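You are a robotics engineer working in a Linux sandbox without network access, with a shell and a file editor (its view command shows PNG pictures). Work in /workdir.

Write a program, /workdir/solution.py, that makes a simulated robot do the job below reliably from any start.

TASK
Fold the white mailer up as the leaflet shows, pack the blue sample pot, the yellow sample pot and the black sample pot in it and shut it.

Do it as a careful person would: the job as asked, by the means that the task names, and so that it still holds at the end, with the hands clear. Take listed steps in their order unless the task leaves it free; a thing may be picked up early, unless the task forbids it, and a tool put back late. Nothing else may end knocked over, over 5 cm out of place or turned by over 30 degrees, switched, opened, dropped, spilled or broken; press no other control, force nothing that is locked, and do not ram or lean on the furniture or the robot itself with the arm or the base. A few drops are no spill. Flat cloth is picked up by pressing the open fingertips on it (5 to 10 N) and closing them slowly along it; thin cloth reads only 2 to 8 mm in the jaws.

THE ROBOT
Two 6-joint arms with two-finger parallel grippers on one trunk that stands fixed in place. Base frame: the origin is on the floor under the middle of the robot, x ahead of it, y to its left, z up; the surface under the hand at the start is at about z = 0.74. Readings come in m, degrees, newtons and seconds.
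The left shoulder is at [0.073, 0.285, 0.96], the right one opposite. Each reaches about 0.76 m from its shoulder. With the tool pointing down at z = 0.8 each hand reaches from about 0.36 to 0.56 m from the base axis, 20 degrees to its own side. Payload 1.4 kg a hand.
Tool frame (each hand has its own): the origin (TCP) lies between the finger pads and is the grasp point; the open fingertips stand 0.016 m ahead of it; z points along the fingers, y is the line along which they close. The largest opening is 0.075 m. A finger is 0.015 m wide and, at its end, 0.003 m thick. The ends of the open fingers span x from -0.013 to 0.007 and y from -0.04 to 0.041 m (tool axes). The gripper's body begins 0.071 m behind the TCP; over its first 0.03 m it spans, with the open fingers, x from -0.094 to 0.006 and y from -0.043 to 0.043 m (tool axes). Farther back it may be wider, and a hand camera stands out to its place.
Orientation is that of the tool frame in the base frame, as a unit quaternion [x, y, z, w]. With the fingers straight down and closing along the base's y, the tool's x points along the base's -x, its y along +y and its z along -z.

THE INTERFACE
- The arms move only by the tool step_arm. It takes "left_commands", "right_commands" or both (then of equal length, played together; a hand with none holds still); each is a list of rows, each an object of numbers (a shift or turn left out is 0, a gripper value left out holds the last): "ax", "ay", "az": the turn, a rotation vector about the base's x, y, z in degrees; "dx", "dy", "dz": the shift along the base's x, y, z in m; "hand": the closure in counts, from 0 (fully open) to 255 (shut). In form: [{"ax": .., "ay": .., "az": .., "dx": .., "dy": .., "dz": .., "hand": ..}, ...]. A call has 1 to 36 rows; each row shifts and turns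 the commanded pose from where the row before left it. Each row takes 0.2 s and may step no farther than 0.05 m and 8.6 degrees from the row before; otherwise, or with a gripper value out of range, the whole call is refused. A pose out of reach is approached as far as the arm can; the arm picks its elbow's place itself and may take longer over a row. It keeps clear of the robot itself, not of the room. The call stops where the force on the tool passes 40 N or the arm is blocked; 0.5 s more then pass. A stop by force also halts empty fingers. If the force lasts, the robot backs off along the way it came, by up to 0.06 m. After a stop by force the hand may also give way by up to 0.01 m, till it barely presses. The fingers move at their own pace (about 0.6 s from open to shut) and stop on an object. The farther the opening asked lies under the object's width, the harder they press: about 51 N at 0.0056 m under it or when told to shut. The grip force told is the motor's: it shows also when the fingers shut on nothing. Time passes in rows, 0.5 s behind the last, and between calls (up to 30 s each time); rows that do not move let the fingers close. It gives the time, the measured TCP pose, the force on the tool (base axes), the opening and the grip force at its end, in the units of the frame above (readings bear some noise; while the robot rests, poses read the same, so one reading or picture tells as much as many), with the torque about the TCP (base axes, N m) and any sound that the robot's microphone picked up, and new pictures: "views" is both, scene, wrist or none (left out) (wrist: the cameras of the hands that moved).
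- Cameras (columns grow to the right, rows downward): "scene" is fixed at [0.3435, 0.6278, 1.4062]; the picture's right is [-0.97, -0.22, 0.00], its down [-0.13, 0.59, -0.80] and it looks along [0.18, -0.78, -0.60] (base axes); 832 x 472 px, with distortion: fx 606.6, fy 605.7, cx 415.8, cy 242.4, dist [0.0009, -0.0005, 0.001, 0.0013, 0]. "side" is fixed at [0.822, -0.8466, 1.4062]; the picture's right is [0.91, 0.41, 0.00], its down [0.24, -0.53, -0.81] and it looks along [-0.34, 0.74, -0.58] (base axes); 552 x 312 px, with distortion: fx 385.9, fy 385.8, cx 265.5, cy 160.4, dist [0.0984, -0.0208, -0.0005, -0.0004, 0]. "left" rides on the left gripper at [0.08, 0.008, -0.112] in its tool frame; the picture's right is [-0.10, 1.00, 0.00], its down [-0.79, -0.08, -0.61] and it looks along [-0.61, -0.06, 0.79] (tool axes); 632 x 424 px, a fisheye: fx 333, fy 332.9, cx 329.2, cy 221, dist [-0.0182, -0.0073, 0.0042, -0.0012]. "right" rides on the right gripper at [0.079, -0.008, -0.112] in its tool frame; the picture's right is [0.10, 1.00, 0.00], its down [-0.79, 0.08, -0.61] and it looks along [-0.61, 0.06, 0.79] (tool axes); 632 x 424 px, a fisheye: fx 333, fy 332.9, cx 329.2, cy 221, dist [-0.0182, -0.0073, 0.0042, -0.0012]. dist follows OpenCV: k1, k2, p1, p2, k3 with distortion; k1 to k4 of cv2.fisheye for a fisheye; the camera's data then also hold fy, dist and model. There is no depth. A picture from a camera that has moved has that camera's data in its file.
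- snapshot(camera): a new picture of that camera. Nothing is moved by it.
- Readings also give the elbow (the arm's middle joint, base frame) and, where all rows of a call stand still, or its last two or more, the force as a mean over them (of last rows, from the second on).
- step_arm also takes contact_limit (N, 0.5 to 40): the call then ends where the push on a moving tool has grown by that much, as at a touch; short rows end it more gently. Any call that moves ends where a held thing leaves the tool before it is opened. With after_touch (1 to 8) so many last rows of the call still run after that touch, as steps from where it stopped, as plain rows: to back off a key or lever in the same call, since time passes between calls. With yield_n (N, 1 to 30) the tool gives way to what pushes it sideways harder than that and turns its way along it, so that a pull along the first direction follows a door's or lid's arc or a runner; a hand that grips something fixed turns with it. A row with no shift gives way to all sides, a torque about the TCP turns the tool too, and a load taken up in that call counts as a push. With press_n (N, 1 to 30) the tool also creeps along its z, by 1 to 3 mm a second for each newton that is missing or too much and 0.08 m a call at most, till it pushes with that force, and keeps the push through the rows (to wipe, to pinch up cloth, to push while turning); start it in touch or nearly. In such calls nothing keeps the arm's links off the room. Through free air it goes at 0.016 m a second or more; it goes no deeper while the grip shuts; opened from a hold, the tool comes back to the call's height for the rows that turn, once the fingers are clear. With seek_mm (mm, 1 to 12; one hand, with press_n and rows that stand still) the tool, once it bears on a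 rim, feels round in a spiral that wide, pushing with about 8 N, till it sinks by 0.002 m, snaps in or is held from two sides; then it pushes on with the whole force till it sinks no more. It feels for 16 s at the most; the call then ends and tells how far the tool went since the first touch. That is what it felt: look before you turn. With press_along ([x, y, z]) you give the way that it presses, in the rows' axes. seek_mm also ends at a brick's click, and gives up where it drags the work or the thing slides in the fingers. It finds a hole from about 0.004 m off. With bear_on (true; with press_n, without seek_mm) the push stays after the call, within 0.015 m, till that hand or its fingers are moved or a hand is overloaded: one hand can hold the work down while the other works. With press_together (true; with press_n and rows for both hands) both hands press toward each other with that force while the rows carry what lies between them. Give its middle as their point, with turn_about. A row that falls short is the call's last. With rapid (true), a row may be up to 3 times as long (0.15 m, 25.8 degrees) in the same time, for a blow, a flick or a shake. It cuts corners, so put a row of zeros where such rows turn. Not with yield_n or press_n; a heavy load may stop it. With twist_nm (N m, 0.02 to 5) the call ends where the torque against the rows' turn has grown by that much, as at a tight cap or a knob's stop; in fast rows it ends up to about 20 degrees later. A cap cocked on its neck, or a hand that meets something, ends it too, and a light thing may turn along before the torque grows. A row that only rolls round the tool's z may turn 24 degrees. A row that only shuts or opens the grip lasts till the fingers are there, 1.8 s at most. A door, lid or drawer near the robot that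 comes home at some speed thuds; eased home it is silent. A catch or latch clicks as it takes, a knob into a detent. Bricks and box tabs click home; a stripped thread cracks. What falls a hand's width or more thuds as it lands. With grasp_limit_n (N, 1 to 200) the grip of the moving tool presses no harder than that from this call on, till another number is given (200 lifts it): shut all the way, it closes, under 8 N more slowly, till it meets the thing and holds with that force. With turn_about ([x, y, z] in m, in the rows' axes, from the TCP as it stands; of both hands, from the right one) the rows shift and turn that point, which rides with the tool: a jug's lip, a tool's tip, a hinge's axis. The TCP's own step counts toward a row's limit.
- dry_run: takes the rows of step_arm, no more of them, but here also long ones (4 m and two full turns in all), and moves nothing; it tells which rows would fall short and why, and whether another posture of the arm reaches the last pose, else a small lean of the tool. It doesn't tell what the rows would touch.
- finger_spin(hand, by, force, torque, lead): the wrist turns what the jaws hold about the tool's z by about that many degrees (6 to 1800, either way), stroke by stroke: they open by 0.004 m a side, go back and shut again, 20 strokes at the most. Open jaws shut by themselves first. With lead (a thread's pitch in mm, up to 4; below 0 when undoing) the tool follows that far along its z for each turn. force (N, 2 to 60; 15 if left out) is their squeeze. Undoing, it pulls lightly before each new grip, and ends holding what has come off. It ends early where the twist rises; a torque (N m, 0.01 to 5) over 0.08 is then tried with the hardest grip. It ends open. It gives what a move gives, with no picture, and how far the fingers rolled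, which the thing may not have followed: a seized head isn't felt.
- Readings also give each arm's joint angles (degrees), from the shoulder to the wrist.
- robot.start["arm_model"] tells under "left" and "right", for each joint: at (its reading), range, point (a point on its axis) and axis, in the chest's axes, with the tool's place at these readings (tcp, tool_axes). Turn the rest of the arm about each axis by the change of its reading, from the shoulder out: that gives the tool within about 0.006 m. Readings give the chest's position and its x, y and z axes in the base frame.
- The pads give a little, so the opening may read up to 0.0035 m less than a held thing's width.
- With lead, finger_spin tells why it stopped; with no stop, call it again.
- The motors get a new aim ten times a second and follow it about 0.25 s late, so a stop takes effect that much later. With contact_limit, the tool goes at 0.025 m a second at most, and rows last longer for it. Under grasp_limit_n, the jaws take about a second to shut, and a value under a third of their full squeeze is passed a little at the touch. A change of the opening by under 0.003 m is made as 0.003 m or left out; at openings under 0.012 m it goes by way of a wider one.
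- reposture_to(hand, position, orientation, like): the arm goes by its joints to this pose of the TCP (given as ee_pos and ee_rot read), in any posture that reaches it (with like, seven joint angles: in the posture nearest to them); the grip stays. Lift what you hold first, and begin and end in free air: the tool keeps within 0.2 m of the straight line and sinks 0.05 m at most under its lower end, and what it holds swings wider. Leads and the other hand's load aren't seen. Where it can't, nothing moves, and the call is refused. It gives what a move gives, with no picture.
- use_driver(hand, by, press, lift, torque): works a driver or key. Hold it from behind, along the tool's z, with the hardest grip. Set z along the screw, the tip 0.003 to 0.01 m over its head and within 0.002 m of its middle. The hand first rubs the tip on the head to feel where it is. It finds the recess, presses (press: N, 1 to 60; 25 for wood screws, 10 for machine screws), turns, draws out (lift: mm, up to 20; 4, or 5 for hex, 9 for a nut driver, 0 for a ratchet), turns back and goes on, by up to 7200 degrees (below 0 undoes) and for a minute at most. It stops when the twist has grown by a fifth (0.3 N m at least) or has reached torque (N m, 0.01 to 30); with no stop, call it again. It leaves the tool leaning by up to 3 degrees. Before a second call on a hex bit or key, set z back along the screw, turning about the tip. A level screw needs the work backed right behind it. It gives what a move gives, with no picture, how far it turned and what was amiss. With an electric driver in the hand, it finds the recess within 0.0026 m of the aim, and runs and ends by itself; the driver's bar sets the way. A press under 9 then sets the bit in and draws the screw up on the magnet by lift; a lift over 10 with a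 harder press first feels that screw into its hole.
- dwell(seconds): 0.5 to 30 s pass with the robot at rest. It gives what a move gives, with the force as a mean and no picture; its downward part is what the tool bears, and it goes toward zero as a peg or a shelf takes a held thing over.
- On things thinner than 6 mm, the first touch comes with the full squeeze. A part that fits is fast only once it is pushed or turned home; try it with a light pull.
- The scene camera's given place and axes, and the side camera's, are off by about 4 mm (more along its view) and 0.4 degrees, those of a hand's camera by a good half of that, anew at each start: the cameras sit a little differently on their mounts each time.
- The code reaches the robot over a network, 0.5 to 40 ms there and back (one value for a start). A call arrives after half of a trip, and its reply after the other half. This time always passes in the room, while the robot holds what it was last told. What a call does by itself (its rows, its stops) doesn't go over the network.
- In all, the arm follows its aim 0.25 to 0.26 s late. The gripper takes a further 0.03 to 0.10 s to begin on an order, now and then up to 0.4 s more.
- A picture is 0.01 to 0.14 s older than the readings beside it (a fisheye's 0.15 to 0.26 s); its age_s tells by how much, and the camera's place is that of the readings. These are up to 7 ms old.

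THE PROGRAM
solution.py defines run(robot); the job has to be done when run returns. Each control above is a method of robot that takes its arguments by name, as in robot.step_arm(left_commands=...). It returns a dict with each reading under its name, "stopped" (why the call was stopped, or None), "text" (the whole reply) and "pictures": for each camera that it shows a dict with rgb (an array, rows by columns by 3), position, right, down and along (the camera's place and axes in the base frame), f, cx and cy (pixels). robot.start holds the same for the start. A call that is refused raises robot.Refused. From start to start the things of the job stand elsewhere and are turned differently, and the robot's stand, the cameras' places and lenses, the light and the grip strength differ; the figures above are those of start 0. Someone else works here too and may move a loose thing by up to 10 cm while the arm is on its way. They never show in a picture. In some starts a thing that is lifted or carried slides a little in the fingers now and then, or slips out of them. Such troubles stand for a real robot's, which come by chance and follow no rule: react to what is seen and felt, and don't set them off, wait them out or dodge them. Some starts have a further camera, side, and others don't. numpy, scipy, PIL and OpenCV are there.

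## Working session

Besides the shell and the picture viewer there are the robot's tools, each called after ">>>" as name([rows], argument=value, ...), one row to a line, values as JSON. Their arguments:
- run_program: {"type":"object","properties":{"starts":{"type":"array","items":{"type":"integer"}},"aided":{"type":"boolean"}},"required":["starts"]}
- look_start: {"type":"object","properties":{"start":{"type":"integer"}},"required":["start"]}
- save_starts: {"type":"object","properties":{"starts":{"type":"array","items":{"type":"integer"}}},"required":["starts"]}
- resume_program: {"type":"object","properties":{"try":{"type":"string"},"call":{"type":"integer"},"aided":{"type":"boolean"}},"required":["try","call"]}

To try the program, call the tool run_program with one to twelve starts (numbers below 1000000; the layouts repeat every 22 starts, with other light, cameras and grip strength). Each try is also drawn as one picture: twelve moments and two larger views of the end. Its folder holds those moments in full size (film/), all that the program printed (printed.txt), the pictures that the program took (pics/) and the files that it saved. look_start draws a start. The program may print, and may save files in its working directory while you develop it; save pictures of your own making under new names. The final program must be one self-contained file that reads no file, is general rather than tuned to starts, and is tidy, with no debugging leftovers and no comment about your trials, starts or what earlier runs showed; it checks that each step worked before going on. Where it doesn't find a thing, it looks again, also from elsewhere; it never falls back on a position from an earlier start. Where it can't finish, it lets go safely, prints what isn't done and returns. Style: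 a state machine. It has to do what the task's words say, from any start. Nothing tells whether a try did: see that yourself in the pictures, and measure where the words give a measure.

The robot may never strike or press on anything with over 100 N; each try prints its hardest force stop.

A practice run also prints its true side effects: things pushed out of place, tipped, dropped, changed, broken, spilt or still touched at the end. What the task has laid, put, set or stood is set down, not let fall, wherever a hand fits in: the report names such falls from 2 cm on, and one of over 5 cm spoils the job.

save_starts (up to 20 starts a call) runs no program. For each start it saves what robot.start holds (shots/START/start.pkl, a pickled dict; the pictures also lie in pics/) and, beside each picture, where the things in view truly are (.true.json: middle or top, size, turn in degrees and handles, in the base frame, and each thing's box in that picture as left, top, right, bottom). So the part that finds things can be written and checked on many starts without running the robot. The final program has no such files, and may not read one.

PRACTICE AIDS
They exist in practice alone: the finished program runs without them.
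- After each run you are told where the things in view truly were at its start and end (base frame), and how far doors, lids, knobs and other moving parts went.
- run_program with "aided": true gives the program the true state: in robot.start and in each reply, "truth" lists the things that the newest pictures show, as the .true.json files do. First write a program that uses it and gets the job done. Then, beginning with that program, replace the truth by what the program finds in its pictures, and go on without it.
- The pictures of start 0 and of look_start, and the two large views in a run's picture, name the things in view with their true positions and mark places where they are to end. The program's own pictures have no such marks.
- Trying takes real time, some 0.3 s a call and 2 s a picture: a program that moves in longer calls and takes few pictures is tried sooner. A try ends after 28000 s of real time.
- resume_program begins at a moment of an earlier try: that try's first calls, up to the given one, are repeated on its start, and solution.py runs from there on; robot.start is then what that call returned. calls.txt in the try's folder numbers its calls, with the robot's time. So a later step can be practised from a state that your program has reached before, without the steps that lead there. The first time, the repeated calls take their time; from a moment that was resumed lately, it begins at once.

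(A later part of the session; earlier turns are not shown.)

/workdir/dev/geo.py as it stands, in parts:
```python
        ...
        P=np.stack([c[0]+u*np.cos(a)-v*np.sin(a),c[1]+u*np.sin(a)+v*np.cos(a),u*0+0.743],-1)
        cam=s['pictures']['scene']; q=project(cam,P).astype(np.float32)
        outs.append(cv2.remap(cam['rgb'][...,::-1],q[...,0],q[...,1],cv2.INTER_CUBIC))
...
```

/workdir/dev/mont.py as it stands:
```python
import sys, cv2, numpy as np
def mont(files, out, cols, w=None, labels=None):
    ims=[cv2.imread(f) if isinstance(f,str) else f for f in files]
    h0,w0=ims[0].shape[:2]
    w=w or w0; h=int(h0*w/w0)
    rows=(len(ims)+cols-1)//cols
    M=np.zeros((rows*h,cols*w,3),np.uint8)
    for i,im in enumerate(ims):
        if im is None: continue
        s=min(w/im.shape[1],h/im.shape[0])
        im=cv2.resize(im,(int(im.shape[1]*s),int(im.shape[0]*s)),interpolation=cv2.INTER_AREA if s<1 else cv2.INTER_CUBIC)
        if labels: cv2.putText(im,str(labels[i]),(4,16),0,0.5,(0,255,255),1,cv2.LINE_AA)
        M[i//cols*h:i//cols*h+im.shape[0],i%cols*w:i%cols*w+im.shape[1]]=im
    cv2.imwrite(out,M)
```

View /workdir/dev/rect.png

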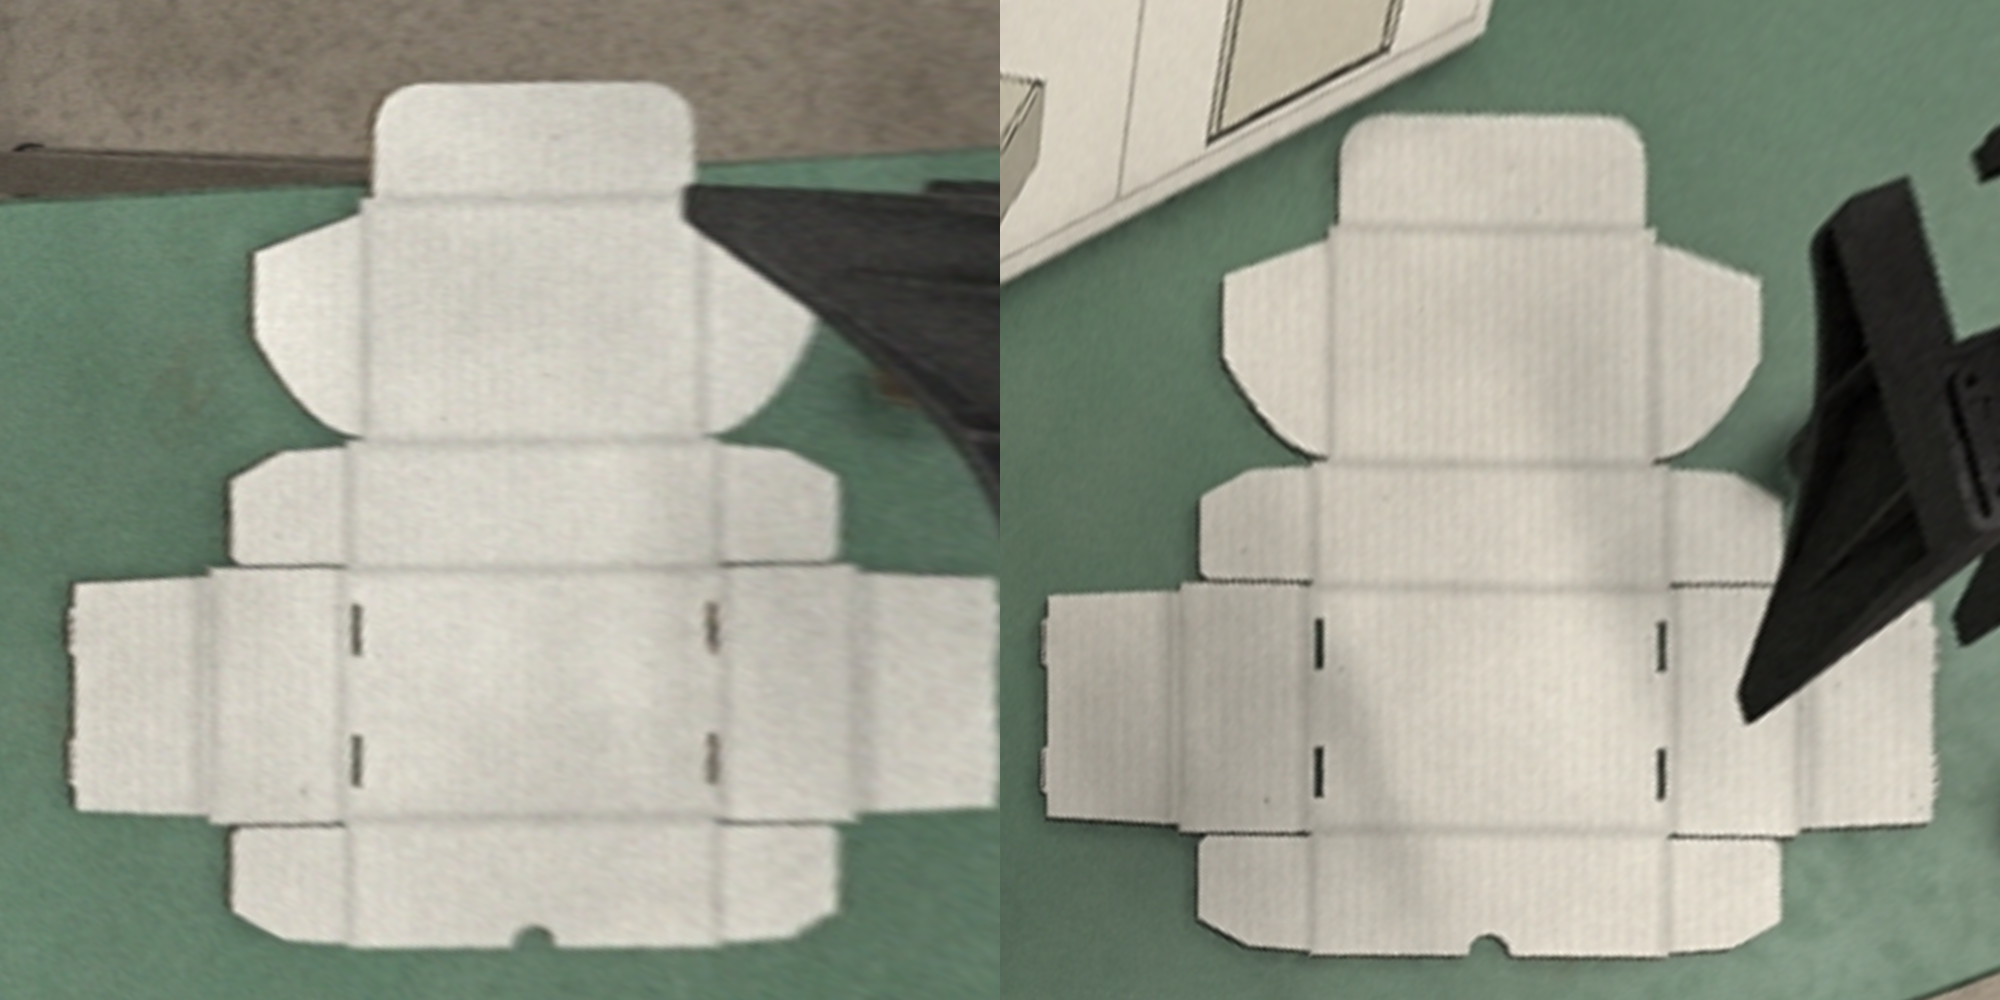

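```bash
cd /workdir; python3 -c "
import sys; sys.path.insert(0,'dev')
from mont import *
a=cv2.imread('shots/3/pics/000_left.png')
b=cv2.imread('shots/3/pics/000_scene.png')[0:260,380:700]
c=cv2.imread('shots/8/pics/000_scene.png')[0:260,90:410]
d=cv2.imread('shots/3/pics/000_side.png')
mont([a,b,c,d],'dev/m1.png',2,900)
"
```

```text
(no output)
```

View /workdir/dev/m1.png

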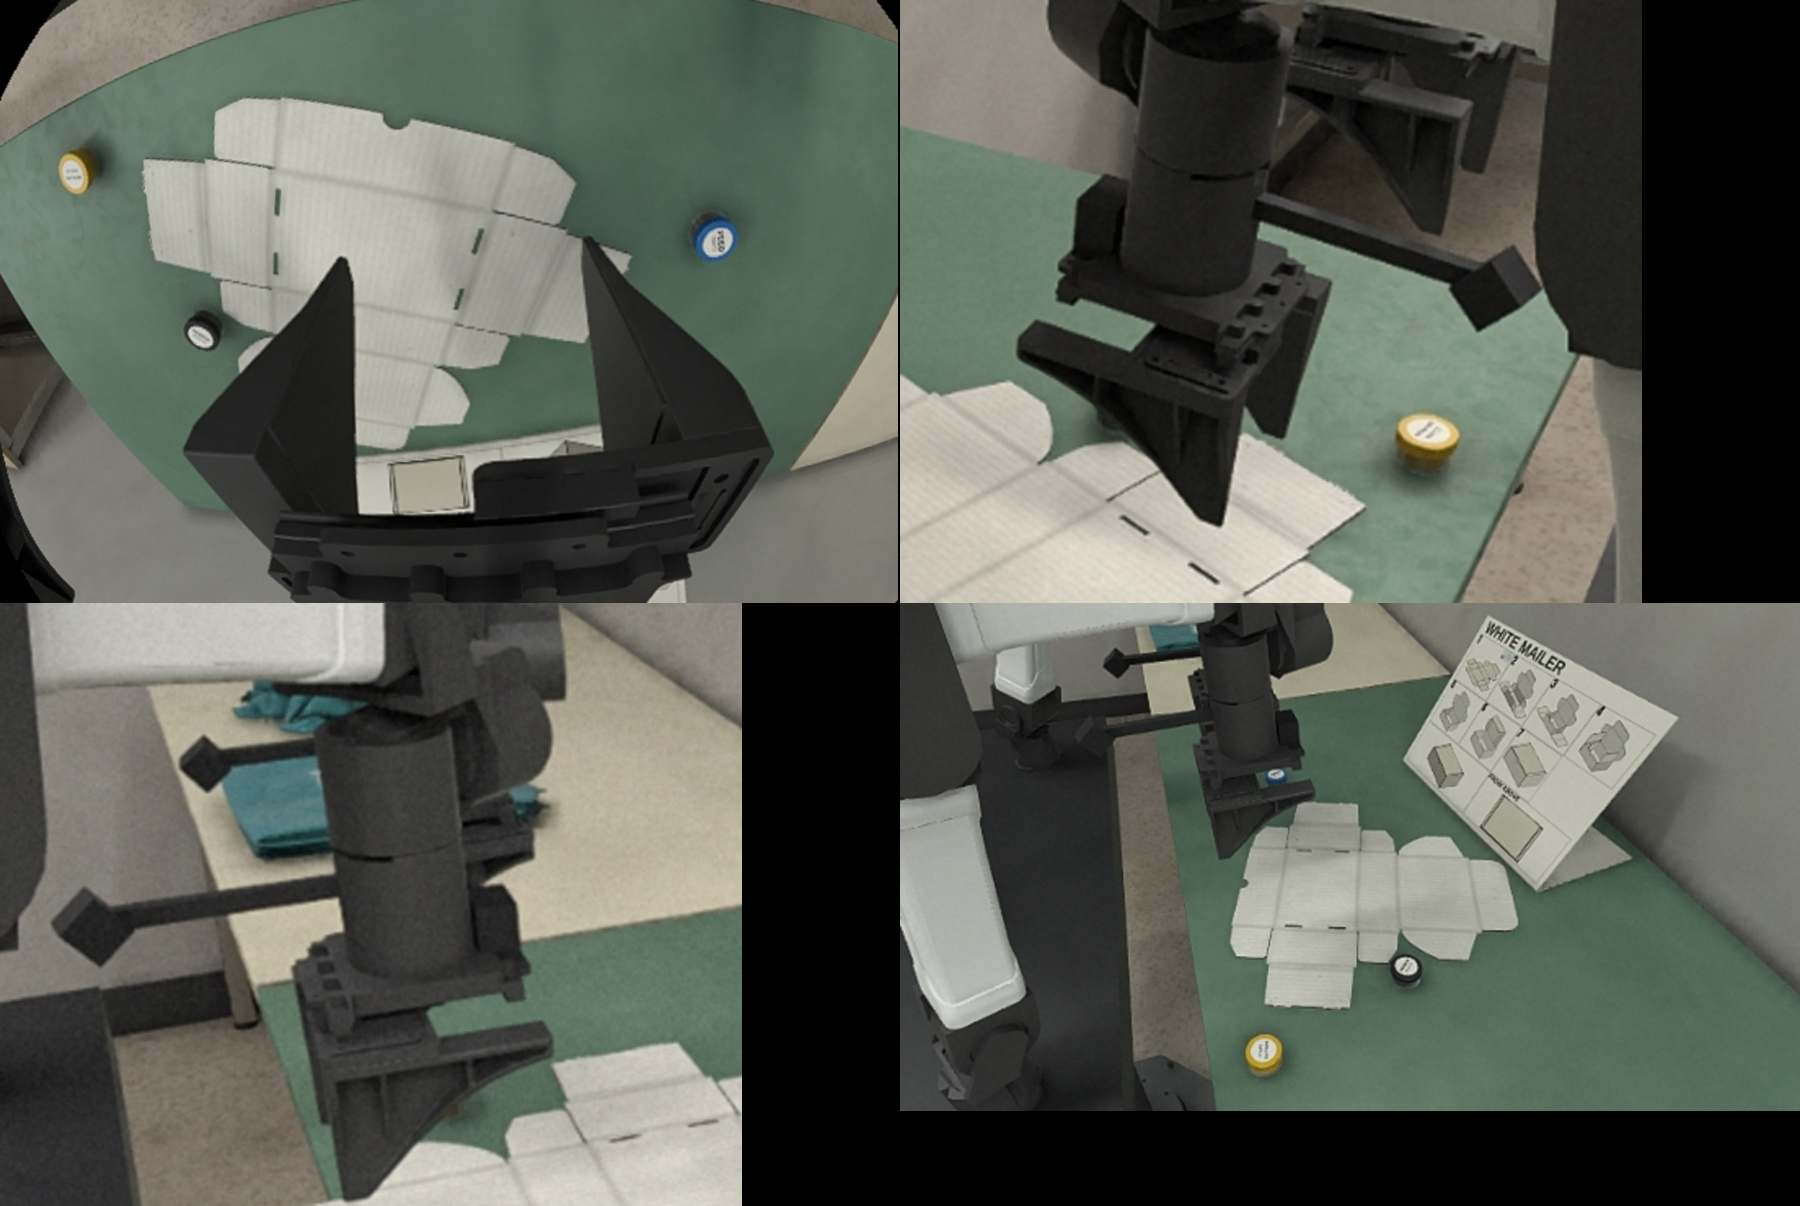

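```bash
cd /workdir; cat > solution.py <<'E'
import numpy as np, time, os, sys
from scipy.spatial.transform import Rotation as Rot
def run(robot):
    print(os.getcwd(), os.path.exists('/workdir/dev/geo.py'), sys.version, os.cpu_count())
    print([a for a in dir(robot) if not a.startswith('_')])
    def show(r,s='right'):
        print(r['time_s'],r[s+'_ee_pos'],r[s+'_ee_rot'],r[s+'_ft_force'],r[s+'_gripper_width'],r[s+'_joint angles'],r['stopped'])
    show(robot.start)
    for i in range(2): show(robot.step_arm(right_commands=[{'dx':0}]))
    r=robot.step_arm(right_commands=[{'dz':-0.03}]*5); show(r); print(r['text']); print(r.keys())
    for i in range(2): show(robot.step_arm(right_commands=[{'dx':0}]))
    for d in ({'dx':.002},)*5+({'dx':-.002},)*5+({'dz':.002},)*5+({'dz':-.002},)*5+({'dy':.002},)*5+({'dy':-.002},)*5:
        show(robot.step_arm(right_commands=[d]))
    r=robot.dry_run(right_commands=[{'dx':.5}]); print(r)
    r=robot.step_arm(right_commands=[{'dz':-0.01,'hand':255}]*14,contact_limit=6,views='wrist'); show(r); print(r['text'])
    print(r['truth'])
    for i in range(2): show(robot.step_arm(right_commands=[{'dx':0}]))
    for i in range(6): show(robot.step_arm(right_commands=[{'dz':-0.004}]))
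    r=robot.snapshot(camera='side'); print(r['text'])
    show(robot.step_arm(right_commands=[{'dz':0.03}]*3))
E
```

```text
(no output)
```

>>> run_program(starts=[2], aided=true)

```text
start 2: the program ran to its end; ended at 38 s after 47 calls; force stops 0; side effects: none; picture: runs/003_start2/film.png
truly, at the start (base frame, m): white mailer middle [0.322, 0.064, 0.741], turned -87.0 degrees; blue sample pot middle [0.557, 0.288, 0.752], turned 170.0 degrees; white mailer inside top [0.326, 0.065, 0.743], turned -87.0 degrees; yellow sample pot middle [0.468, -0.166, 0.752], turned -47.0 degrees; black sample pot middle [0.585, -0.104, 0.752], turned 18.0 degrees; white mailer left outer wall middle [0.315, 0.189, 0.741], turned to 0.0 degrees (shut 90.0, open 0.0); white mailer left wall top middle [0.313, 0.224, 0.741], turned to 0.0 degrees (shut 90.0, open 0.0); white mailer left front ear middle [0.224, 0.176, 0.741], turned to -0.0 degrees (shut 90.0, open 0.0); white mailer front wall middle [0.23, 0.059, 0.741], turned to 0.0 degrees (shut 90.0, open 0.0); white mailer left inner wall middle [0.311, 0.258, 0.741], turned to 0.0 degrees (shut 90.0, open 0.0); white mailer left back ear middle [0.407, 0.187, 0.741], turned to 0.0 degrees (shut 90.0, open 0.0); white mailer back wall middle [0.415, 0.07, 0.741], turned to -0.0 degrees (shut 90.0, open 0.0); white mailer left lid wing middle [0.501, 0.18, 0.741], turned to 0.0 degrees (shut 90.0, open 0.0); white mailer right outer wall middle [0.329, -0.06, 0.741], turned to 0.0 degrees (shut 90.0, open 0.0); white mailer right front ear middle [0.237, -0.058, 0.741], turned to -0.0 degrees (shut 90.0, open 0.0); white mailer lid middle [0.506, 0.075, 0.741], turned to -0.0 degrees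 (shut 90.0, open 0.0)
truly, at the end (base frame, m): white mailer middle [0.322, 0.064, 0.741], turned -87.0 degrees; blue sample pot middle [0.557, 0.288, 0.752], turned 170.0 degrees; white mailer inside top [0.326, 0.065, 0.743], turned -87.0 degrees; yellow sample pot middle [0.468, -0.166, 0.752], turned -47.0 degrees; black sample pot middle [0.585, -0.104, 0.752], turned 18.0 degrees; white mailer left outer wall middle [0.315, 0.189, 0.741], turned to 0.0 degrees (shut 90.0, open 0.0); white mailer left wall top middle [0.313, 0.224, 0.741], turned to 0.0 degrees (shut 90.0, open 0.0); white mailer left front ear middle [0.224, 0.176, 0.741], turned to -0.0 degrees (shut 90.0, open 0.0); white mailer front wall middle [0.23, 0.059, 0.741], turned to 0.0 degrees (shut 90.0, open 0.0); white mailer left inner wall middle [0.311, 0.258, 0.741], turned to 0.0 degrees (shut 90.0, open 0.0); white mailer left back ear middle [0.407, 0.187, 0.741], turned to 0.0 degrees (shut 90.0, open 0.0); white mailer back wall middle [0.415, 0.07, 0.741], turned to -0.0 degrees (shut 90.0, open 0.0); white mailer left lid wing middle [0.501, 0.18, 0.741], turned to 0.0 degrees (shut 90.0, open 0.0); white mailer right outer wall middle [0.329, -0.06, 0.741], turned to 0.0 degrees (shut 90.0, open 0.0); white mailer right front ear middle [0.237, -0.058, 0.741], turned to -0.0 degrees (shut 90.0, open 0.0); white mailer lid middle [0.506, 0.075, 0.741], turned to -0.0 degrees (shut 90.0, open 0.0)
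truly, parts that move: white mailer left outer wall turns from 90 (shut) to 0 (open) degrees: 0 at the start, 0 to 0 on the way, 0 at the end; white mailer left wall top turns from 90 (shut) to 0 (open) degrees: 0 at the start, 0 to 0 on the way, 0 at the end; white mailer left front ear turns from 90 (shut) to 0 (open) degrees: -0 at the start, -0 to -0 on the way, -0 at the end; white mailer front wall turns from 90 (shut) to 0 (open) degrees: 0 at the start, 0 to 0 on the way, 0 at the end; white mailer left inner wall turns from 90 (shut) to 0 (open) degrees: 0 at the start, 0 to 0 on the way, 0 at the end; white mailer left back ear turns from 90 (shut) to 0 (open) degrees: 0 at the start, 0 to 0 on the way, 0 at the end; white mailer back wall turns from 90 (shut) to 0 (open) degrees: -0 at the start, -0 to -0 on the way, -0 at the end; white mailer left lid wing turns from 90 (shut) to 0 (open) degrees: 0 at the start, 0 to 0 on the way, 0 at the end
is': [1.0, 0.06, 0.0], 'pivot': [0.313, 0.227, 0.741], 'now': 0.0, 'shut_open': [90.0, 0.0]}, {'name': 'white mailer left back ear', 'centre': [0.407, 0.187, 0.741], 'handles': [[0.402, 0.209, 0.741]], 'moves': 'turns', 'axis': [1.0, 0.06, 0.0], 'pivot': [0.411, 0.159, 0.741], 'now': 0.0, 'shut_open': [90.0, 0.0]}, {'name': 'white mailer back wall', 'centre': [0.415, 0.07, 0.741], 'moves': 'turns', 'axis': [0.06, -1.0, 0.0], 'pivot': [0.384, 0.068, 0.741], 'now': -0.0, 'shut_open': [90.0, 0.0]}, {'name': 'white mailer left lid wing', 'centre': [0.501, 0.18, 0.741], 'handles': [[0.513, 0.203, 0.741]], 'moves': 'turns', 'axis': [1.0, 0.06, 0.0], 'pivot': [0.5, 0.157, 0.741], 'now': 0.0, 'shut_open': [90.0, 0.0]}, {'name': 'white mailer right outer wall', 'centre': [0.329, -0.06, 0.741], 'moves': 'turns', 'axis': [-1.0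, -0.06, 0.0], 'pivot': [0.328, -0.029, 0.741], 'now': 0.0, 'shut_open': [90.0, 0.0]}, {'name': 'white mailer right front ear', 'centre': [0.237, -0.058, 0.741], 'handles': [[0.242, -0.08, 0.741]], 'moves': 'turns', 'axis': [-1.0, -0.06, 0.0], 'pivot': [0.234, -0.031, 0.741], 'now': -0.0, 'shut_open': [90.0, 0.0]}, {'name': 'white mailer lid', 'centre': [0.506, 0.075, 0.741], 'moves': 'turns', 'axis': [0.06, -1.0, 0.0], 'pivot': [0.447, 0.071, 0.741], 'now': -0.0, 'shut_open': [90.0, 0.0]}]
31.7 [0.2738, -0.4471, 0.7568] [0.002, 1.0, -0.011, -0.001] [-0.3, 0.1, 1.3] 0.0 [-29.1, 26.8, 0.0, 128.9, 23.7, 91.1, -28.9] None
32.4 [0.2738, -0.4471, 0.7568] [0.002, 1.0, -0.011, -0.001] [-0.3, 0.8, 0.2] 0.0 [-29.1, 26.8, 0.0, 128.9, 23.7, 91.1, -28.9] None
33.1 [0.2739, -0.448, 0.7562] [0.003, 1.0, -0.011, 0.0] [-2.8, 1.4, 5.5] 0.0 [-29.2, 26.9, 0.0, 128.9, 23.5, 91.2, -28.9] None
33.9 [0.2742, -0.4475, 0.7562] [0.002, 1.0, -0.011, 0.0] [-1.3, 0.0, 8.4] 0.0 [-29.1, 26.9, 0.0, 128.9, 23.4, 91.2, -28.9] None
34.6 [0.2742, -0.4476, 0.756] [0.002, 1.0, -0.012, 0.0] [-3.1, 2.6, 13.0] 0.0 [-29.1, 27.0, 0.0, 128.9, 23.4, 91.2, -28.9] None
35.3 [0.2743, -0.4478, 0.7557] [0.002, 1.0, -0.012, -0.002] [-1.8, 1.2, 16.3] 0.0 [-29.1, 27.2, 0.0, 128.7, 23.6, 91.3, -28.9] None
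36.0 [0.2744, -0.4478, 0.7556] [0.002, 1.0, -0.011, -0.003] [-2.2, 2.2, 20.6] 0.0 [-29.1, 27.4, 0.0, 128.5, 23.8, 91.4, -28.9] None
36.7 [0.2744, -0.4478, 0.7554] [0.002, 1.0, -0.012, -0.003] [-2.7, 2.2, 25.0] 0.0 [-29.0, 27.4, 0.0, 128.5, 23.8, 91.4, -28.8] None
taken
37.8 [0.2741, -0.4463, 0.82] [0.002, 1.0, -0.013, -0.001] [0.5, -0.1, -2.6] 0.0 [-28.8, 16.2, 0.0, 125.0, 38.1, 91.4, -28.6] None
```

```bash
cd /workdir; ls runs/003_start2 runs/003_start2/*/; cut -c1-420 runs/003_start2/printed.txt | head -85; head -5 runs/003_start2/calls.txt
```

```text
runs/003_start2:
calls.txt
film
film.png
pics
printed.txt
solution.py

runs/003_start2/film/:
00_0s.png
01_5s.png
02_5s.png
03_10s.png
04_15s.png
05_21s.png
06_21s.png
07_26s.png
08_31s.png
09_36s.png
10_36s.png
11_38s.png

runs/003_start2/pics/:
000_left.json
000_left.png
000_right.json
000_right.png
000_scene.json
000_scene.png
000_side.json
000_side.png
042_right.json
042_right.png
053_side.json
053_side.png
/workdir/runs/003_start2 True 3.13.15 (main, Aug  5 2026, 12:25:43) [GCC 15.3.0] 2
['Refused', 'start']
0.0 [0.2741, -0.4468, 1.0092] [0.001, 1.0, -0.011, -0.001] [0.1, 0.1, 0.8] 0.075 [-29.0, 5.2, 0.0, 92.5, 81.8, 91.1, -28.9] None
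0.8 [0.2741, -0.4468, 1.0092] [0.001, 1.0, -0.011, -0.001] [-0.2, 0.0, -0.7] 0.075 [-29.0, 5.2, 0.0, 92.5, 81.7, 91.1, -28.9] None
1.5 [0.2741, -0.4468, 1.0092] [0.001, 1.0, -0.011, -0.001] [-0.6, -0.1, 0.4] 0.075 [-29.0, 5.2, 0.0, 92.5, 81.7, 91.1, -28.9] None
3.0 [0.2744, -0.4474, 0.8615] [0.0, 1.0, -0.011, 0.001] [0.1, 0.0, 1.4] 0.075 [-29.1, 11.2, 0.0, 120.2, 47.9, 91.1, -29.0] None
time_s: 3.0
left_ee_pos: [0.3014, 0.1474, 0.9779]
left_ee_rot: [0.0, 1.0, 0.003, 0.003]
left_ft_force: [-0.4, 0.2, 0.3]
left_torque: [0.0, -0.04, 0.02]
left_gripper_width: 0.075
left_finger_force: 0.1
left_joint angles: [28.3, 11.1, 0.0, 92.9, 75.9, 90.4, 28.4]
left_elbow: [0.1218, 0.266, 1.2189]
right_ee_pos: [0.2744, -0.4474, 0.8615]
right_ee_rot: [0.0, 1.0, -0.011, 0.001]
right_ft_force: [0.1, 0.0, 1.4]
right_torque: [0.01, 0.07, 0.02]
right_gripper_width: 0.075
right_finger_force: 0.0
right_joint angles: [-29.1, 11.2, 0.0, 120.2, 47.9, 91.1, -29.0]
right_elbow: [0.122, -0.3349, 1.2192]
right joints allow a turn about the tool's z of: [160.0, -90.0]
chest position: [-0.0, 0.0, 0.9601]
chest axes: [[1.0, 0.0, 0.0], [0.0, 1.0, 0.0], [0.0, 0.0, 1.0]]
dict_keys(['stopped', 'text', 'time_s', 'left_ee_pos', 'left_ee_rot', 'left_ft_force', 'left_torque', 'left_gripper_width', 'left_finger_force', 'left_joint angles', 'left_elbow', 'right_ee_pos', 'right_ee_rot', 'right_ft_force', 'right_torque', 'right_gripper_width', 'right_finger_force', 'right_joint angles', 'right_elbow', "right joints allow a turn about the tool's z of", 'chest position', 'chest axes', 'truth', 
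3.7 [0.2742, -0.4475, 0.8617] [0.0, 1.0, -0.011, 0.001] [-0.3, -0.1, 1.1] 0.075 [-29.1, 11.2, 0.0, 120.2, 47.9, 91.1, -29.1] None
4.4 [0.2742, -0.4474, 0.8616] [0.0, 1.0, -0.011, 0.001] [0.7, 0.2, -0.2] 0.075 [-29.1, 11.2, 0.0, 120.2, 47.9, 91.1, -29.1] None
5.1 [0.2739, -0.4465, 0.8599] [0.0, 1.0, -0.01, -0.003] [-0.8, 0.6, -0.2] 0.075 [-29.0, 11.6, 0.0, 120.2, 47.9, 91.1, -29.0] None
5.8 [0.2754, -0.4469, 0.8594] [0.001, 1.0, -0.01, -0.003] [-0.8, 0.9, -0.4] 0.075 [-28.9, 12.0, 0.0, 119.9, 47.9, 91.1, -28.9] None
6.6 [0.2783, -0.4476, 0.8598] [0.001, 1.0, -0.01, -0.002] [-2.6, 1.0, 0.1] 0.075 [-28.7, 12.3, 0.0, 119.3, 48.0, 91.1, -28.7] None
7.3 [0.2814, -0.4476, 0.8603] [0.001, 1.0, -0.011, 0.0] [-1.0, 0.0, 0.1] 0.075 [-28.5, 12.6, 0.0, 118.8, 47.9, 91.1, -28.4] None
8.0 [0.2827, -0.4476, 0.8594] [0.001, 1.0, -0.01, -0.001] [-1.7, -0.2, -0.6] 0.075 [-28.4, 13.0, 0.0, 118.5, 47.9, 91.1, -28.3] None
8.7 [0.2824, -0.4479, 0.8595] [0.002, 1.0, -0.01, 0.0] [1.1, -0.7, -0.1] 0.075 [-28.4, 13.0, 0.0, 118.5, 47.9, 91.1, -28.3] None
9.4 [0.2805, -0.447, 0.8588] [0.002, 1.0, -0.01, -0.003] [0.6, -1.6, -0.1] 0.075 [-28.5, 12.9, 0.0, 118.9, 47.9, 91.1, -28.3] None
10.1 [0.2781, -0.4468, 0.8581] [0.002, 1.0, -0.009, -0.003] [1.5, -0.8, 0.0] 0.075 [-28.6, 12.7, 0.0, 119.4, 47.8, 91.1, -28.4] None
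10.8 [0.276, -0.4457, 0.8581] [0.002, 1.0, -0.009, -0.004] [2.0, -1.2, 0.0] 0.075 [-28.7, 12.2, 0.0, 119.9, 47.8, 91.1, -28.5] None
11.6 [0.2739, -0.4459, 0.8589] [0.002, 1.0, -0.009, -0.004] [4.2, -0.9, -1.4] 0.075 [-28.9, 11.8, 0.0, 120.2, 47.9, 91.1, -28.7] None
12.3 [0.2741, -0.4458, 0.8597] [0.002, 1.0, -0.01, -0.004] [2.1, -0.4, -1.6] 0.075 [-28.9, 11.7, 0.0, 120.2, 48.0, 91.1, -28.7] None
13.0 [0.2739, -0.4456, 0.861] [0.002, 1.0, -0.01, -0.003] [0.2, 0.4, -1.1] 0.075 [-28.9, 11.4, 0.0, 120.2, 48.2, 91.1, -28.7] None
13.7 [0.2737, -0.4456, 0.8622] [0.002, 1.0, -0.01, -0.003] [0.6, 0.5, -1.3] 0.075 [-28.9, 11.2, 0.0, 120.1, 48.4, 91.1, -28.7] None
14.4 [0.2737, -0.4458, 0.8647] [0.002, 1.0, -0.01, -0.003] [1.1, 0.3, -1.4] 0.075 [-28.9, 11.0, 0.0, 119.7, 49.0, 91.1, -28.7] None
15.2 [0.2743, -0.4459, 0.8668] [0.002, 1.0, -0.01, -0.003] [-0.4, 1.0, -1.5] 0.075 [-28.8, 10.9, 0.0, 119.3, 49.5, 91.1, -28.7] None
15.9 [0.2748, -0.4462, 0.8665] [0.001, 1.0, -0.011, -0.002] [1.3, -0.3, 0.2] 0.075 [-28.8, 10.9, 0.0, 119.4, 49.3, 91.1, -28.7] None
16.6 [0.2744, -0.4465, 0.8658] [0.002, 1.0, -0.011, -0.002] [1.4, -0.8, 0.4] 0.075 [-28.9, 10.9, 0.0, 119.5, 49.2, 91.1, -28.7] None
17.3 [0.2747, -0.4463, 0.8645] [0.002, 1.0, -0.011, -0.001] [-0.7, 0.7, 0.9] 0.075 [-28.9, 10.9, 0.0, 119.8, 48.7, 91.1, -28.8] None
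18.0 [0.2745, -0.4466, 0.8628] [0.002, 1.0, -0.011, 0.0] [2.8, -1.0, 1.0] 0.075 [-29.0, 11.1, 0.0, 120.1, 48.2, 91.1, -28.8] None
18.7 [0.2746, -0.4466, 0.8614] [0.001, 1.0, -0.011, 0.0] [0.3, 0.4, 0.8] 0.075 [-28.9, 11.2, 0.0, 120.2, 47.9, 91.1, -28.8] None
19.4 [0.2737, -0.4445, 0.8609] [0.0, 1.0, -0.011, -0.002] [2.6, -0.9, -0.2] 0.075 [-28.7, 11.1, 0.0, 120.6, 47.9, 91.1, -28.6] None
20.1 [0.2734, -0.4432, 0.8601] [0.001, 1.0, -0.01, -0.003] [-0.8, -0.3, 0.2] 0.075 [-28.5, 11.2, 0.0, 120.7, 47.9, 91.1, -28.4] None
20.9 [0.2737, -0.4408, 0.8594] [0.001, 1.0, -0.01, -0.003] [3.5, -1.8, -1.6] 0.075 [-28.1, 11.1, 0.0, 121.0, 47.8, 91.1, -27.9] None
21.6 [0.2737, -0.4393, 0.8586] [0.001, 1.0, -0.009, -0.004] [0.9, -0.5, -0.5] 0.075 [-27.8, 11.2, 0.0, 121.1, 47.7, 91.1, -27.7] None
22.3 [0.2736, -0.4372, 0.8579] [0.001, 1.0, -0.009, -0.003] [1.3, -1.1, 0.4] 0.075 [-27.5, 11.0, 0.0, 121.5, 47.5, 91.1, -27.4] None
23.0 [0.2731, -0.4383, 0.858] [0.003, 1.0, -0.009, -0.005] [-1.6, 1.3, -0.7] 0.075 [-27.7, 11.0, 0.0, 121.4, 47.5, 91.1, -27.5] None
23.7 [0.2727, -0.4389, 0.858] [0.001, 1.0, -0.009, -0.004] [-0.3, 1.2, -0.7] 0.075 [-27.8, 11.0, 0.0, 121.4, 47.5, 91.1, -27.7] None
24.4 [0.2725, -0.4409, 0.8585] [0.002, 1.0, -0.01, -0.004] [-1.3, 0.7, 0.1] 0.075 [-28.2, 11.0, 0.0, 121.3, 47.5, 91.1, -28.0] None
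25.1 [0.2732, -0.4435, 0.8595] [0.002, 1.0, -0.011, -0.001] [-1.4, 2.1, -0.4] 0.075 [-28.6, 11.0, 0.0, 121.0, 47.5, 91.1, -28.4] None
25.9 [0.2731, -0.4457, 0.8597] [0.002, 1.0, -0.011, 0.0] [-0.6, 0.7, -0.4] 0.075 [-28.9, 11.1, 0.0, 120.8, 47.5, 91.1, -28.7] None
{'stopped': None, 'text': 'right hand would fall short: row 1 (row 1: joint 4 at its end (1 is at the shoulder); short by 0.261 m and 0.0 degrees; no clear posture reaches the last pose from here)', 'right hand would fall short': 'row 1 (row 1: joint 4 at its end (1 is at the shoulder); short by 0.261 m and 0.0 degrees; no clear posture reaches the last pose from here)', 'truth': [{'name': 'white mailer', 'centre': [
31.0 [0.2738, -0.447, 0.7568] [0.002, 1.0, -0.011, -0.001] [0.2, 0.4, 1.3] 0.0 [-29.1, 26.8, 0.0, 128.9, 23.7, 91.1, -28.9] stopped in row 12 (right hand): the force on the tool changed by as much as was asked; the commanded pose now lies on the row's line, as far along as the tool got
time_s: 31.0
left_ee_pos: [0.3014, 0.1474, 0.9779]
left_ee_rot: [0.0, 1.0, 0.003, 0.003]
left_ft_force: [0.5, 1.2, -0.8]
left_torque: [0.02, -0.01, -0.04]
left_gripper_width: 0.075
left_finger_force: 0.0
left_joint angles: [28.3, 11.1, 0.0, 92.9, 75.9, 90.4, 28.4]
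left_elbow: [0.1218, 0.266, 1.2189]
right_ee_pos: [0.2738, -0.447, 0.7568]
right_ee_rot: [0.002, 1.0, -0.011, -0.001]
right_ft_force: [0.2, 0.4, 1.3]
right_torque: [0.02, 0.01, 0.01]
right_gripper_width: 0.0
right_finger_force: 46.4
right_joint angles: [-29.1, 26.8, 0.0, 128.9, 23.7, 91.1, -28.9]
right_elbow: [0.1819, -0.368, 1.1959]
right joints allow a turn about the tool's z of: [160.0, -90.0]
chest position: [-0.0, 0.0, 0.9601]
chest axes: [[1.0, 0.0, 0.0], [0.0, 1.0, 0.0], [0.0, 0.0, 1.0]]
stopped in row 12 (right hand): the force on the tool changed by as much as was asked; the commanded pose now lies on the row's line, as far along as the tool got
[{'name': 'white mailer', 'centre': [0.322, 0.064, 0.741], 'size': [0.186, 0.123, 0.003], 'yaw': -87.0, 'tilt': 0, 'foot_top_z': [0.74, 0.743]}, {'name': 'blue sample pot', 'centre': [0.557, 0.288, 0.752], 'size': [0.043, 0.043, 0.024], 'yaw': 170.0, 'tilt': 0, 'foot_top_z': [0.74, 0.764]}, {'name': 'white mailer inside', 'top': [0.326, 0.065, 0.743], 'size': [0.142, 0.096], 'yaw': -87.0}, {'name': 'yellow sample pot
31.7 [0.2738, -0.4471, 0.7568] [0.002, 1.0, -0.011, -0.001] [-0.3, 0.1, 1.3] 0.0 [-29.1, 26.8, 0.0, 128.9, 23.7, 91.1, -28.9] None
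32.4 [0.2738, -0.4471, 0.7568] [0.002, 1.0, -0.011, -0.001] [-0.3, 0.8, 0.2] 0.0 [-29.1, 26.8, 0.0, 128.9, 23.7, 91.1, -28.9] None
1 0.8 s step_arm
2 1.5 s step_arm
3 3.0 s step_arm
4 3.7 s step_arm
5 4.4 s step_arm
```

```bash
cd /workdir; cat > dev/lib.py <<'E'
import numpy as np, pickle, os, cv2
from scipy.spatial.transform import Rotation as Rot, Slerp
np.set_printoptions(precision=4,suppress=True,linewidth=200)
def rv(v): return Rot.from_rotvec(v).as_matrix()
def rx(d): return rv([np.radians(d),0,0])
def ry(d): return rv([0,np.radians(d),0])
def rz(d): return rv([0,0,np.radians(d)])
def logR(R): return Rot.from_matrix(R).as_rotvec()
DOWN=np.diag([-1.,1,-1])
def tool(head,pitch=0,roll=0):
    "pitch>0: fingers point toward heading (away from camera); roll>0: fingers point to the left of heading"
    return rz(head)@rx(roll)@ry(-pitch)@DOWN
def project(c,P):
    P=np.asarray(P,float)-c['position']
    x,y,z=P@c['right'],P@c['down'],P@c['along']
    d=c['dist']
    if c['model']=='fisheye':
        r=np.hypot(x,y)+1e-12; th=np.arctan2(r,z); t=th*(1+d[0]*th**2+d[1]*th**4+d[2]*th**6+d[3]*th**8)
        a,b=x/r*t,y/r*t
    else:
        x,y=x/z,y/z; r2=x*x+y*y; k=1+d[0]*r2+d[1]*r2**2+d[4]*r2**3
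        a=x*k+2*d[2]*x*y+d[3]*(r2+2*x*x); b=y*k+d[2]*(r2+2*y*y)+2*d[3]*x*y
    return np.stack([c['f']*a+c['cx'],c['fy']*b+c['cy']],-1)
J=[0,1,3,4,5,6]
class Kin:
    def __init__(s,start,side):
        m=start['arm_model'][side]; c=np.array(start['chest position'])
        s.at=np.radians(np.array(m['at'])[J]); s.rng=np.radians(np.array(m['range'])[J])
        s.pt=np.array(m['point'])[J]+c; s.ax=np.array(m['axis'])[J]; s.ax/=np.linalg.norm(s.ax,axis=1)[:,None]
        s.p=np.array(m['tcp'])+c; s.R=Rot.from_matrix(np.array(m['tool_axes']).T).as_matrix()
    def fk(s,q,full=False):
        R=np.eye(3);t=np.zeros(3);P=[];A=[]
        for i in range(6):
            P.append(R@s.pt[i]+t);A.append(R@s.ax[i])
            Q=rv(s.ax[i]*(q[i]-s.at[i])); t=t+R@(s.pt[i]-Q@s.pt[i]); R=R@Q
        if full: return R@s.p+t,R@s.R,np.array(P),np.array(A)
        return R@s.p+t,R@s.R
    def ik(s,p,R,q=None):
        q=s.at.copy() if q is None else q.copy()
        for it in range(60):
            p0,R0,P,A=s.fk(q,True); e=np.r_[p-p0,0.2*logR(R@R0.T)]
            if np.linalg.norm(e)<1e-5: break
            Jm=np.vstack([np.cross(A,p0-P).T,0.2*A.T])
            dq=np.linalg.solve(Jm.T@Jm+1e-4*np.eye(6),Jm.T@e); dq*=min(1,0.4/np.abs(dq).max())
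            q=np.clip(q+dq,s.rng[:,0],s.rng[:,1])
        return q,np.linalg.norm(e),np.degrees(np.minimum(q-s.rng[:,0],s.rng[:,1]-q)).min()
class Bot:
    def __init__(s,robot,resume=None):
        s.robot=robot; s.r=robot.start; s.n=0; s.hist={}; s.shots=[]
        if resume:
            st=pickle.load(open(f'/workdir/runs/{resume[0]}/state.pkl','rb'))
            s.hist={k:v for k,v in st.items() if k<=resume[1]}; s.n=resume[1]
            s.cmd,s.kin,s.v=pickle.loads(s.hist[s.n])
        else:
            s.kin={h:Kin(s.r,h) for h in('left','right')}
            s.cmd={h:s.pose(h) for h in('left','right')}; s.v={}
    def pose(s,h): return np.array(s.r[h+'_ee_pos']),Rot.from_quat(s.r[h+'_ee_rot']).as_matrix()
    def q(s,h): return np.radians(np.array(s.r[h+'_joint angles'])[J])
    def force(s,h): return np.array(s.r[h+'_ft_force'])
    def note(s):
        s.hist[s.n]=pickle.dumps((s.cmd,s.kin,s.v))
    def save(s):
        s.note(); pickle.dump(s.hist,open('state.pkl','wb')); pickle.dump(s.shots,open('shots.pkl','wb'))
    def snap(s,cam):
        s.note(); r=s.robot.snapshot(camera=cam); s.n+=1; s.truth=r.get('truth')
        c=r['pictures'][cam]; s.shots.append(dict(n=s.n,cam=cam,pic=c,truth=s.truth,r={k:v for k,v in s.r.items() if k not in('pictures','truth','text')},cmd=dict(s.cmd)))
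        return c
    def angles(s,*cams):
        T={}
        for c in cams or('scene',):
            s.snap(c)
            for t in s.truth: T[t['name'].replace('white mailer','').strip()]=t
        b=T.get('')
        print(f'  #{s.n} box',b and (b['centre'],b['yaw'],b['tilt']),{''.join(w[0] for w in k.split()):round(t['now']) for k,t in sorted(T.items()) if abs(t.get('now',0))>0.6})
        return T
    def path(s,h,way,step,turn):
        p,R=s.cmd[h]; out=[]
        for w in way:
            p1=p if w[0] is None else np.array(w[0],float); R1=R if len(w)<2 or w[1] is None else w[1]
            d=logR(R1@R.T); n=max(1,int(np.ceil(max(np.linalg.norm(p1-p)/step,np.degrees(np.linalg.norm(d))/turn)-1e-9)))
            for i in range(1,n+1): out.append((p+(p1-p)*i/n,rv(d*i/n)@R,w[2] if len(w)>2 else None))
            p,R=p1,R1
        return out
    def go(s,left=None,right=None,step=0.03,turn=8,quiet=False,**kw):
        P={h:s.path(h,w,step,turn) for h,w in(('left',left),('right',right)) if w}
        n=max(map(len,P.values()))
        for h in P: P[h]+=[P[h][-1]]*(n-len(P[h]))
        for a in range(0,n,36):
            s.note(); args={}; c0=dict(s.cmd)
            for h in P:
                rows=[];p,R=s.cmd[h]
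                for p1,R1,g in P[h][a:a+36]:
                    d=p1-p; w=np.degrees(logR(R1@R.T)); row=dict(zip(('dx','dy','dz','ax','ay','az'),map(float,np.r_[d,w])))
                    if g is not None: row['hand']=int(g)
                    rows.append(row); p,R=p1,R1
                args[h+'_commands']=rows; s.cmd[h]=(p,R)
            s.r=s.robot.step_arm(**args,**kw); s.n+=1
            extra=[l for l in s.r['text'].split('\n') if not l.startswith(('time_s','left_','right_','chest','left joints','right joints'))]
            if s.r['stopped']:
                import re
                m=re.search(r'row (\d+)',s.r['stopped'])
                for h in P:
                    k=a+int(m.group(1))-1 if m else a; p0,R0=(P[h][k-1][:2] if k>a else c0[h]); p1,R1=P[h][k][:2]; d=p1-p0
                    t=np.clip((s.pose(h)[0]-p0)@d/(d@d+1e-12),-1,1); s.cmd[h]=(p0+t*d,rv(logR(R1@R0.T)*max(t,0))@R0)
            if not quiet or extra:
                print(f'#{s.n} t={s.r["time_s"]}',*[f'{h[0]} {s.pose(h)[0]} e={((s.pose(h)[0]-s.cmd[h][0])*1000).round(1)} a={np.degrees(np.linalg.norm(logR(s.pose(h)[1]@s.cmd[h][1].T))):.1f} F={s.force(h)} w={s.r[h+"_gripper_width"]}' for h in P],*[e[:110] for e in extra])
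            if s.r['stopped']: break
        return s.r['stopped']
    def rel(s,h,d,g=None,**kw): return s.go(**{h:[(s.cmd[h][0]+d,None,g)]},**kw)
    def one(s,h,way,**kw): return s.go(**{h:way},**kw)
E
cat > solution.py <<'E'
import sys; sys.path.insert(0,'/workdir/dev')
from lib import *
def run(robot):
    b=Bot(robot)
    try: job(b)
    finally: b.save()
def job(b):
    # calibration pictures of the blank from many postures
    rng=np.random.default_rng(0)
    b.go(left=[([0.25,0.4,0.95],tool(0))])
    for h,sg in(('right',-1),('left',1)):
        k=0
        while k<16:
            p=np.array([rng.uniform(.28,.48),0.04+sg*rng.uniform(-.03,.22),rng.uniform(.8,.92)])
            R=tool(-sg*rng.uniform(-20,130),rng.uniform(-25,35),rng.uniform(-35,35))
            q,e,m=b.kin[h].ik(p,R,b.q(h))
            cp=p+R@[.08,0,-.112]; al=R@[-.61,0,.79]; d=np.array([.36,.064,.74])-cp
            if e>1e-4 or m<8 or cp[0]<.22 or d@al/np.linalg.norm(d)<.85 or (d@(R@[-.79,0,-.61]))/np.linalg.norm(d)>.1: continue
            b.one(h,[(p,R,255 if k%2 else 0)]); b.snap(h); k+=1
        b.one(h,[([0.3,sg*.4,0.95],tool(0))])
    b.snap('scene'); b.snap('side')
    # gripper shape
    b.go(left=[([0.36,0.1,0.82],tool(-90,30),0)],right=[([0.36,-0.12,0.92],tool(0),0)])
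    b.snap('left')
    b.go(right=[(None,tool(90),0)]); b.snap('left')
    b.go(right=[(None,tool(90),255)]*5); b.snap('left')
E
```

```text
(no output)
```

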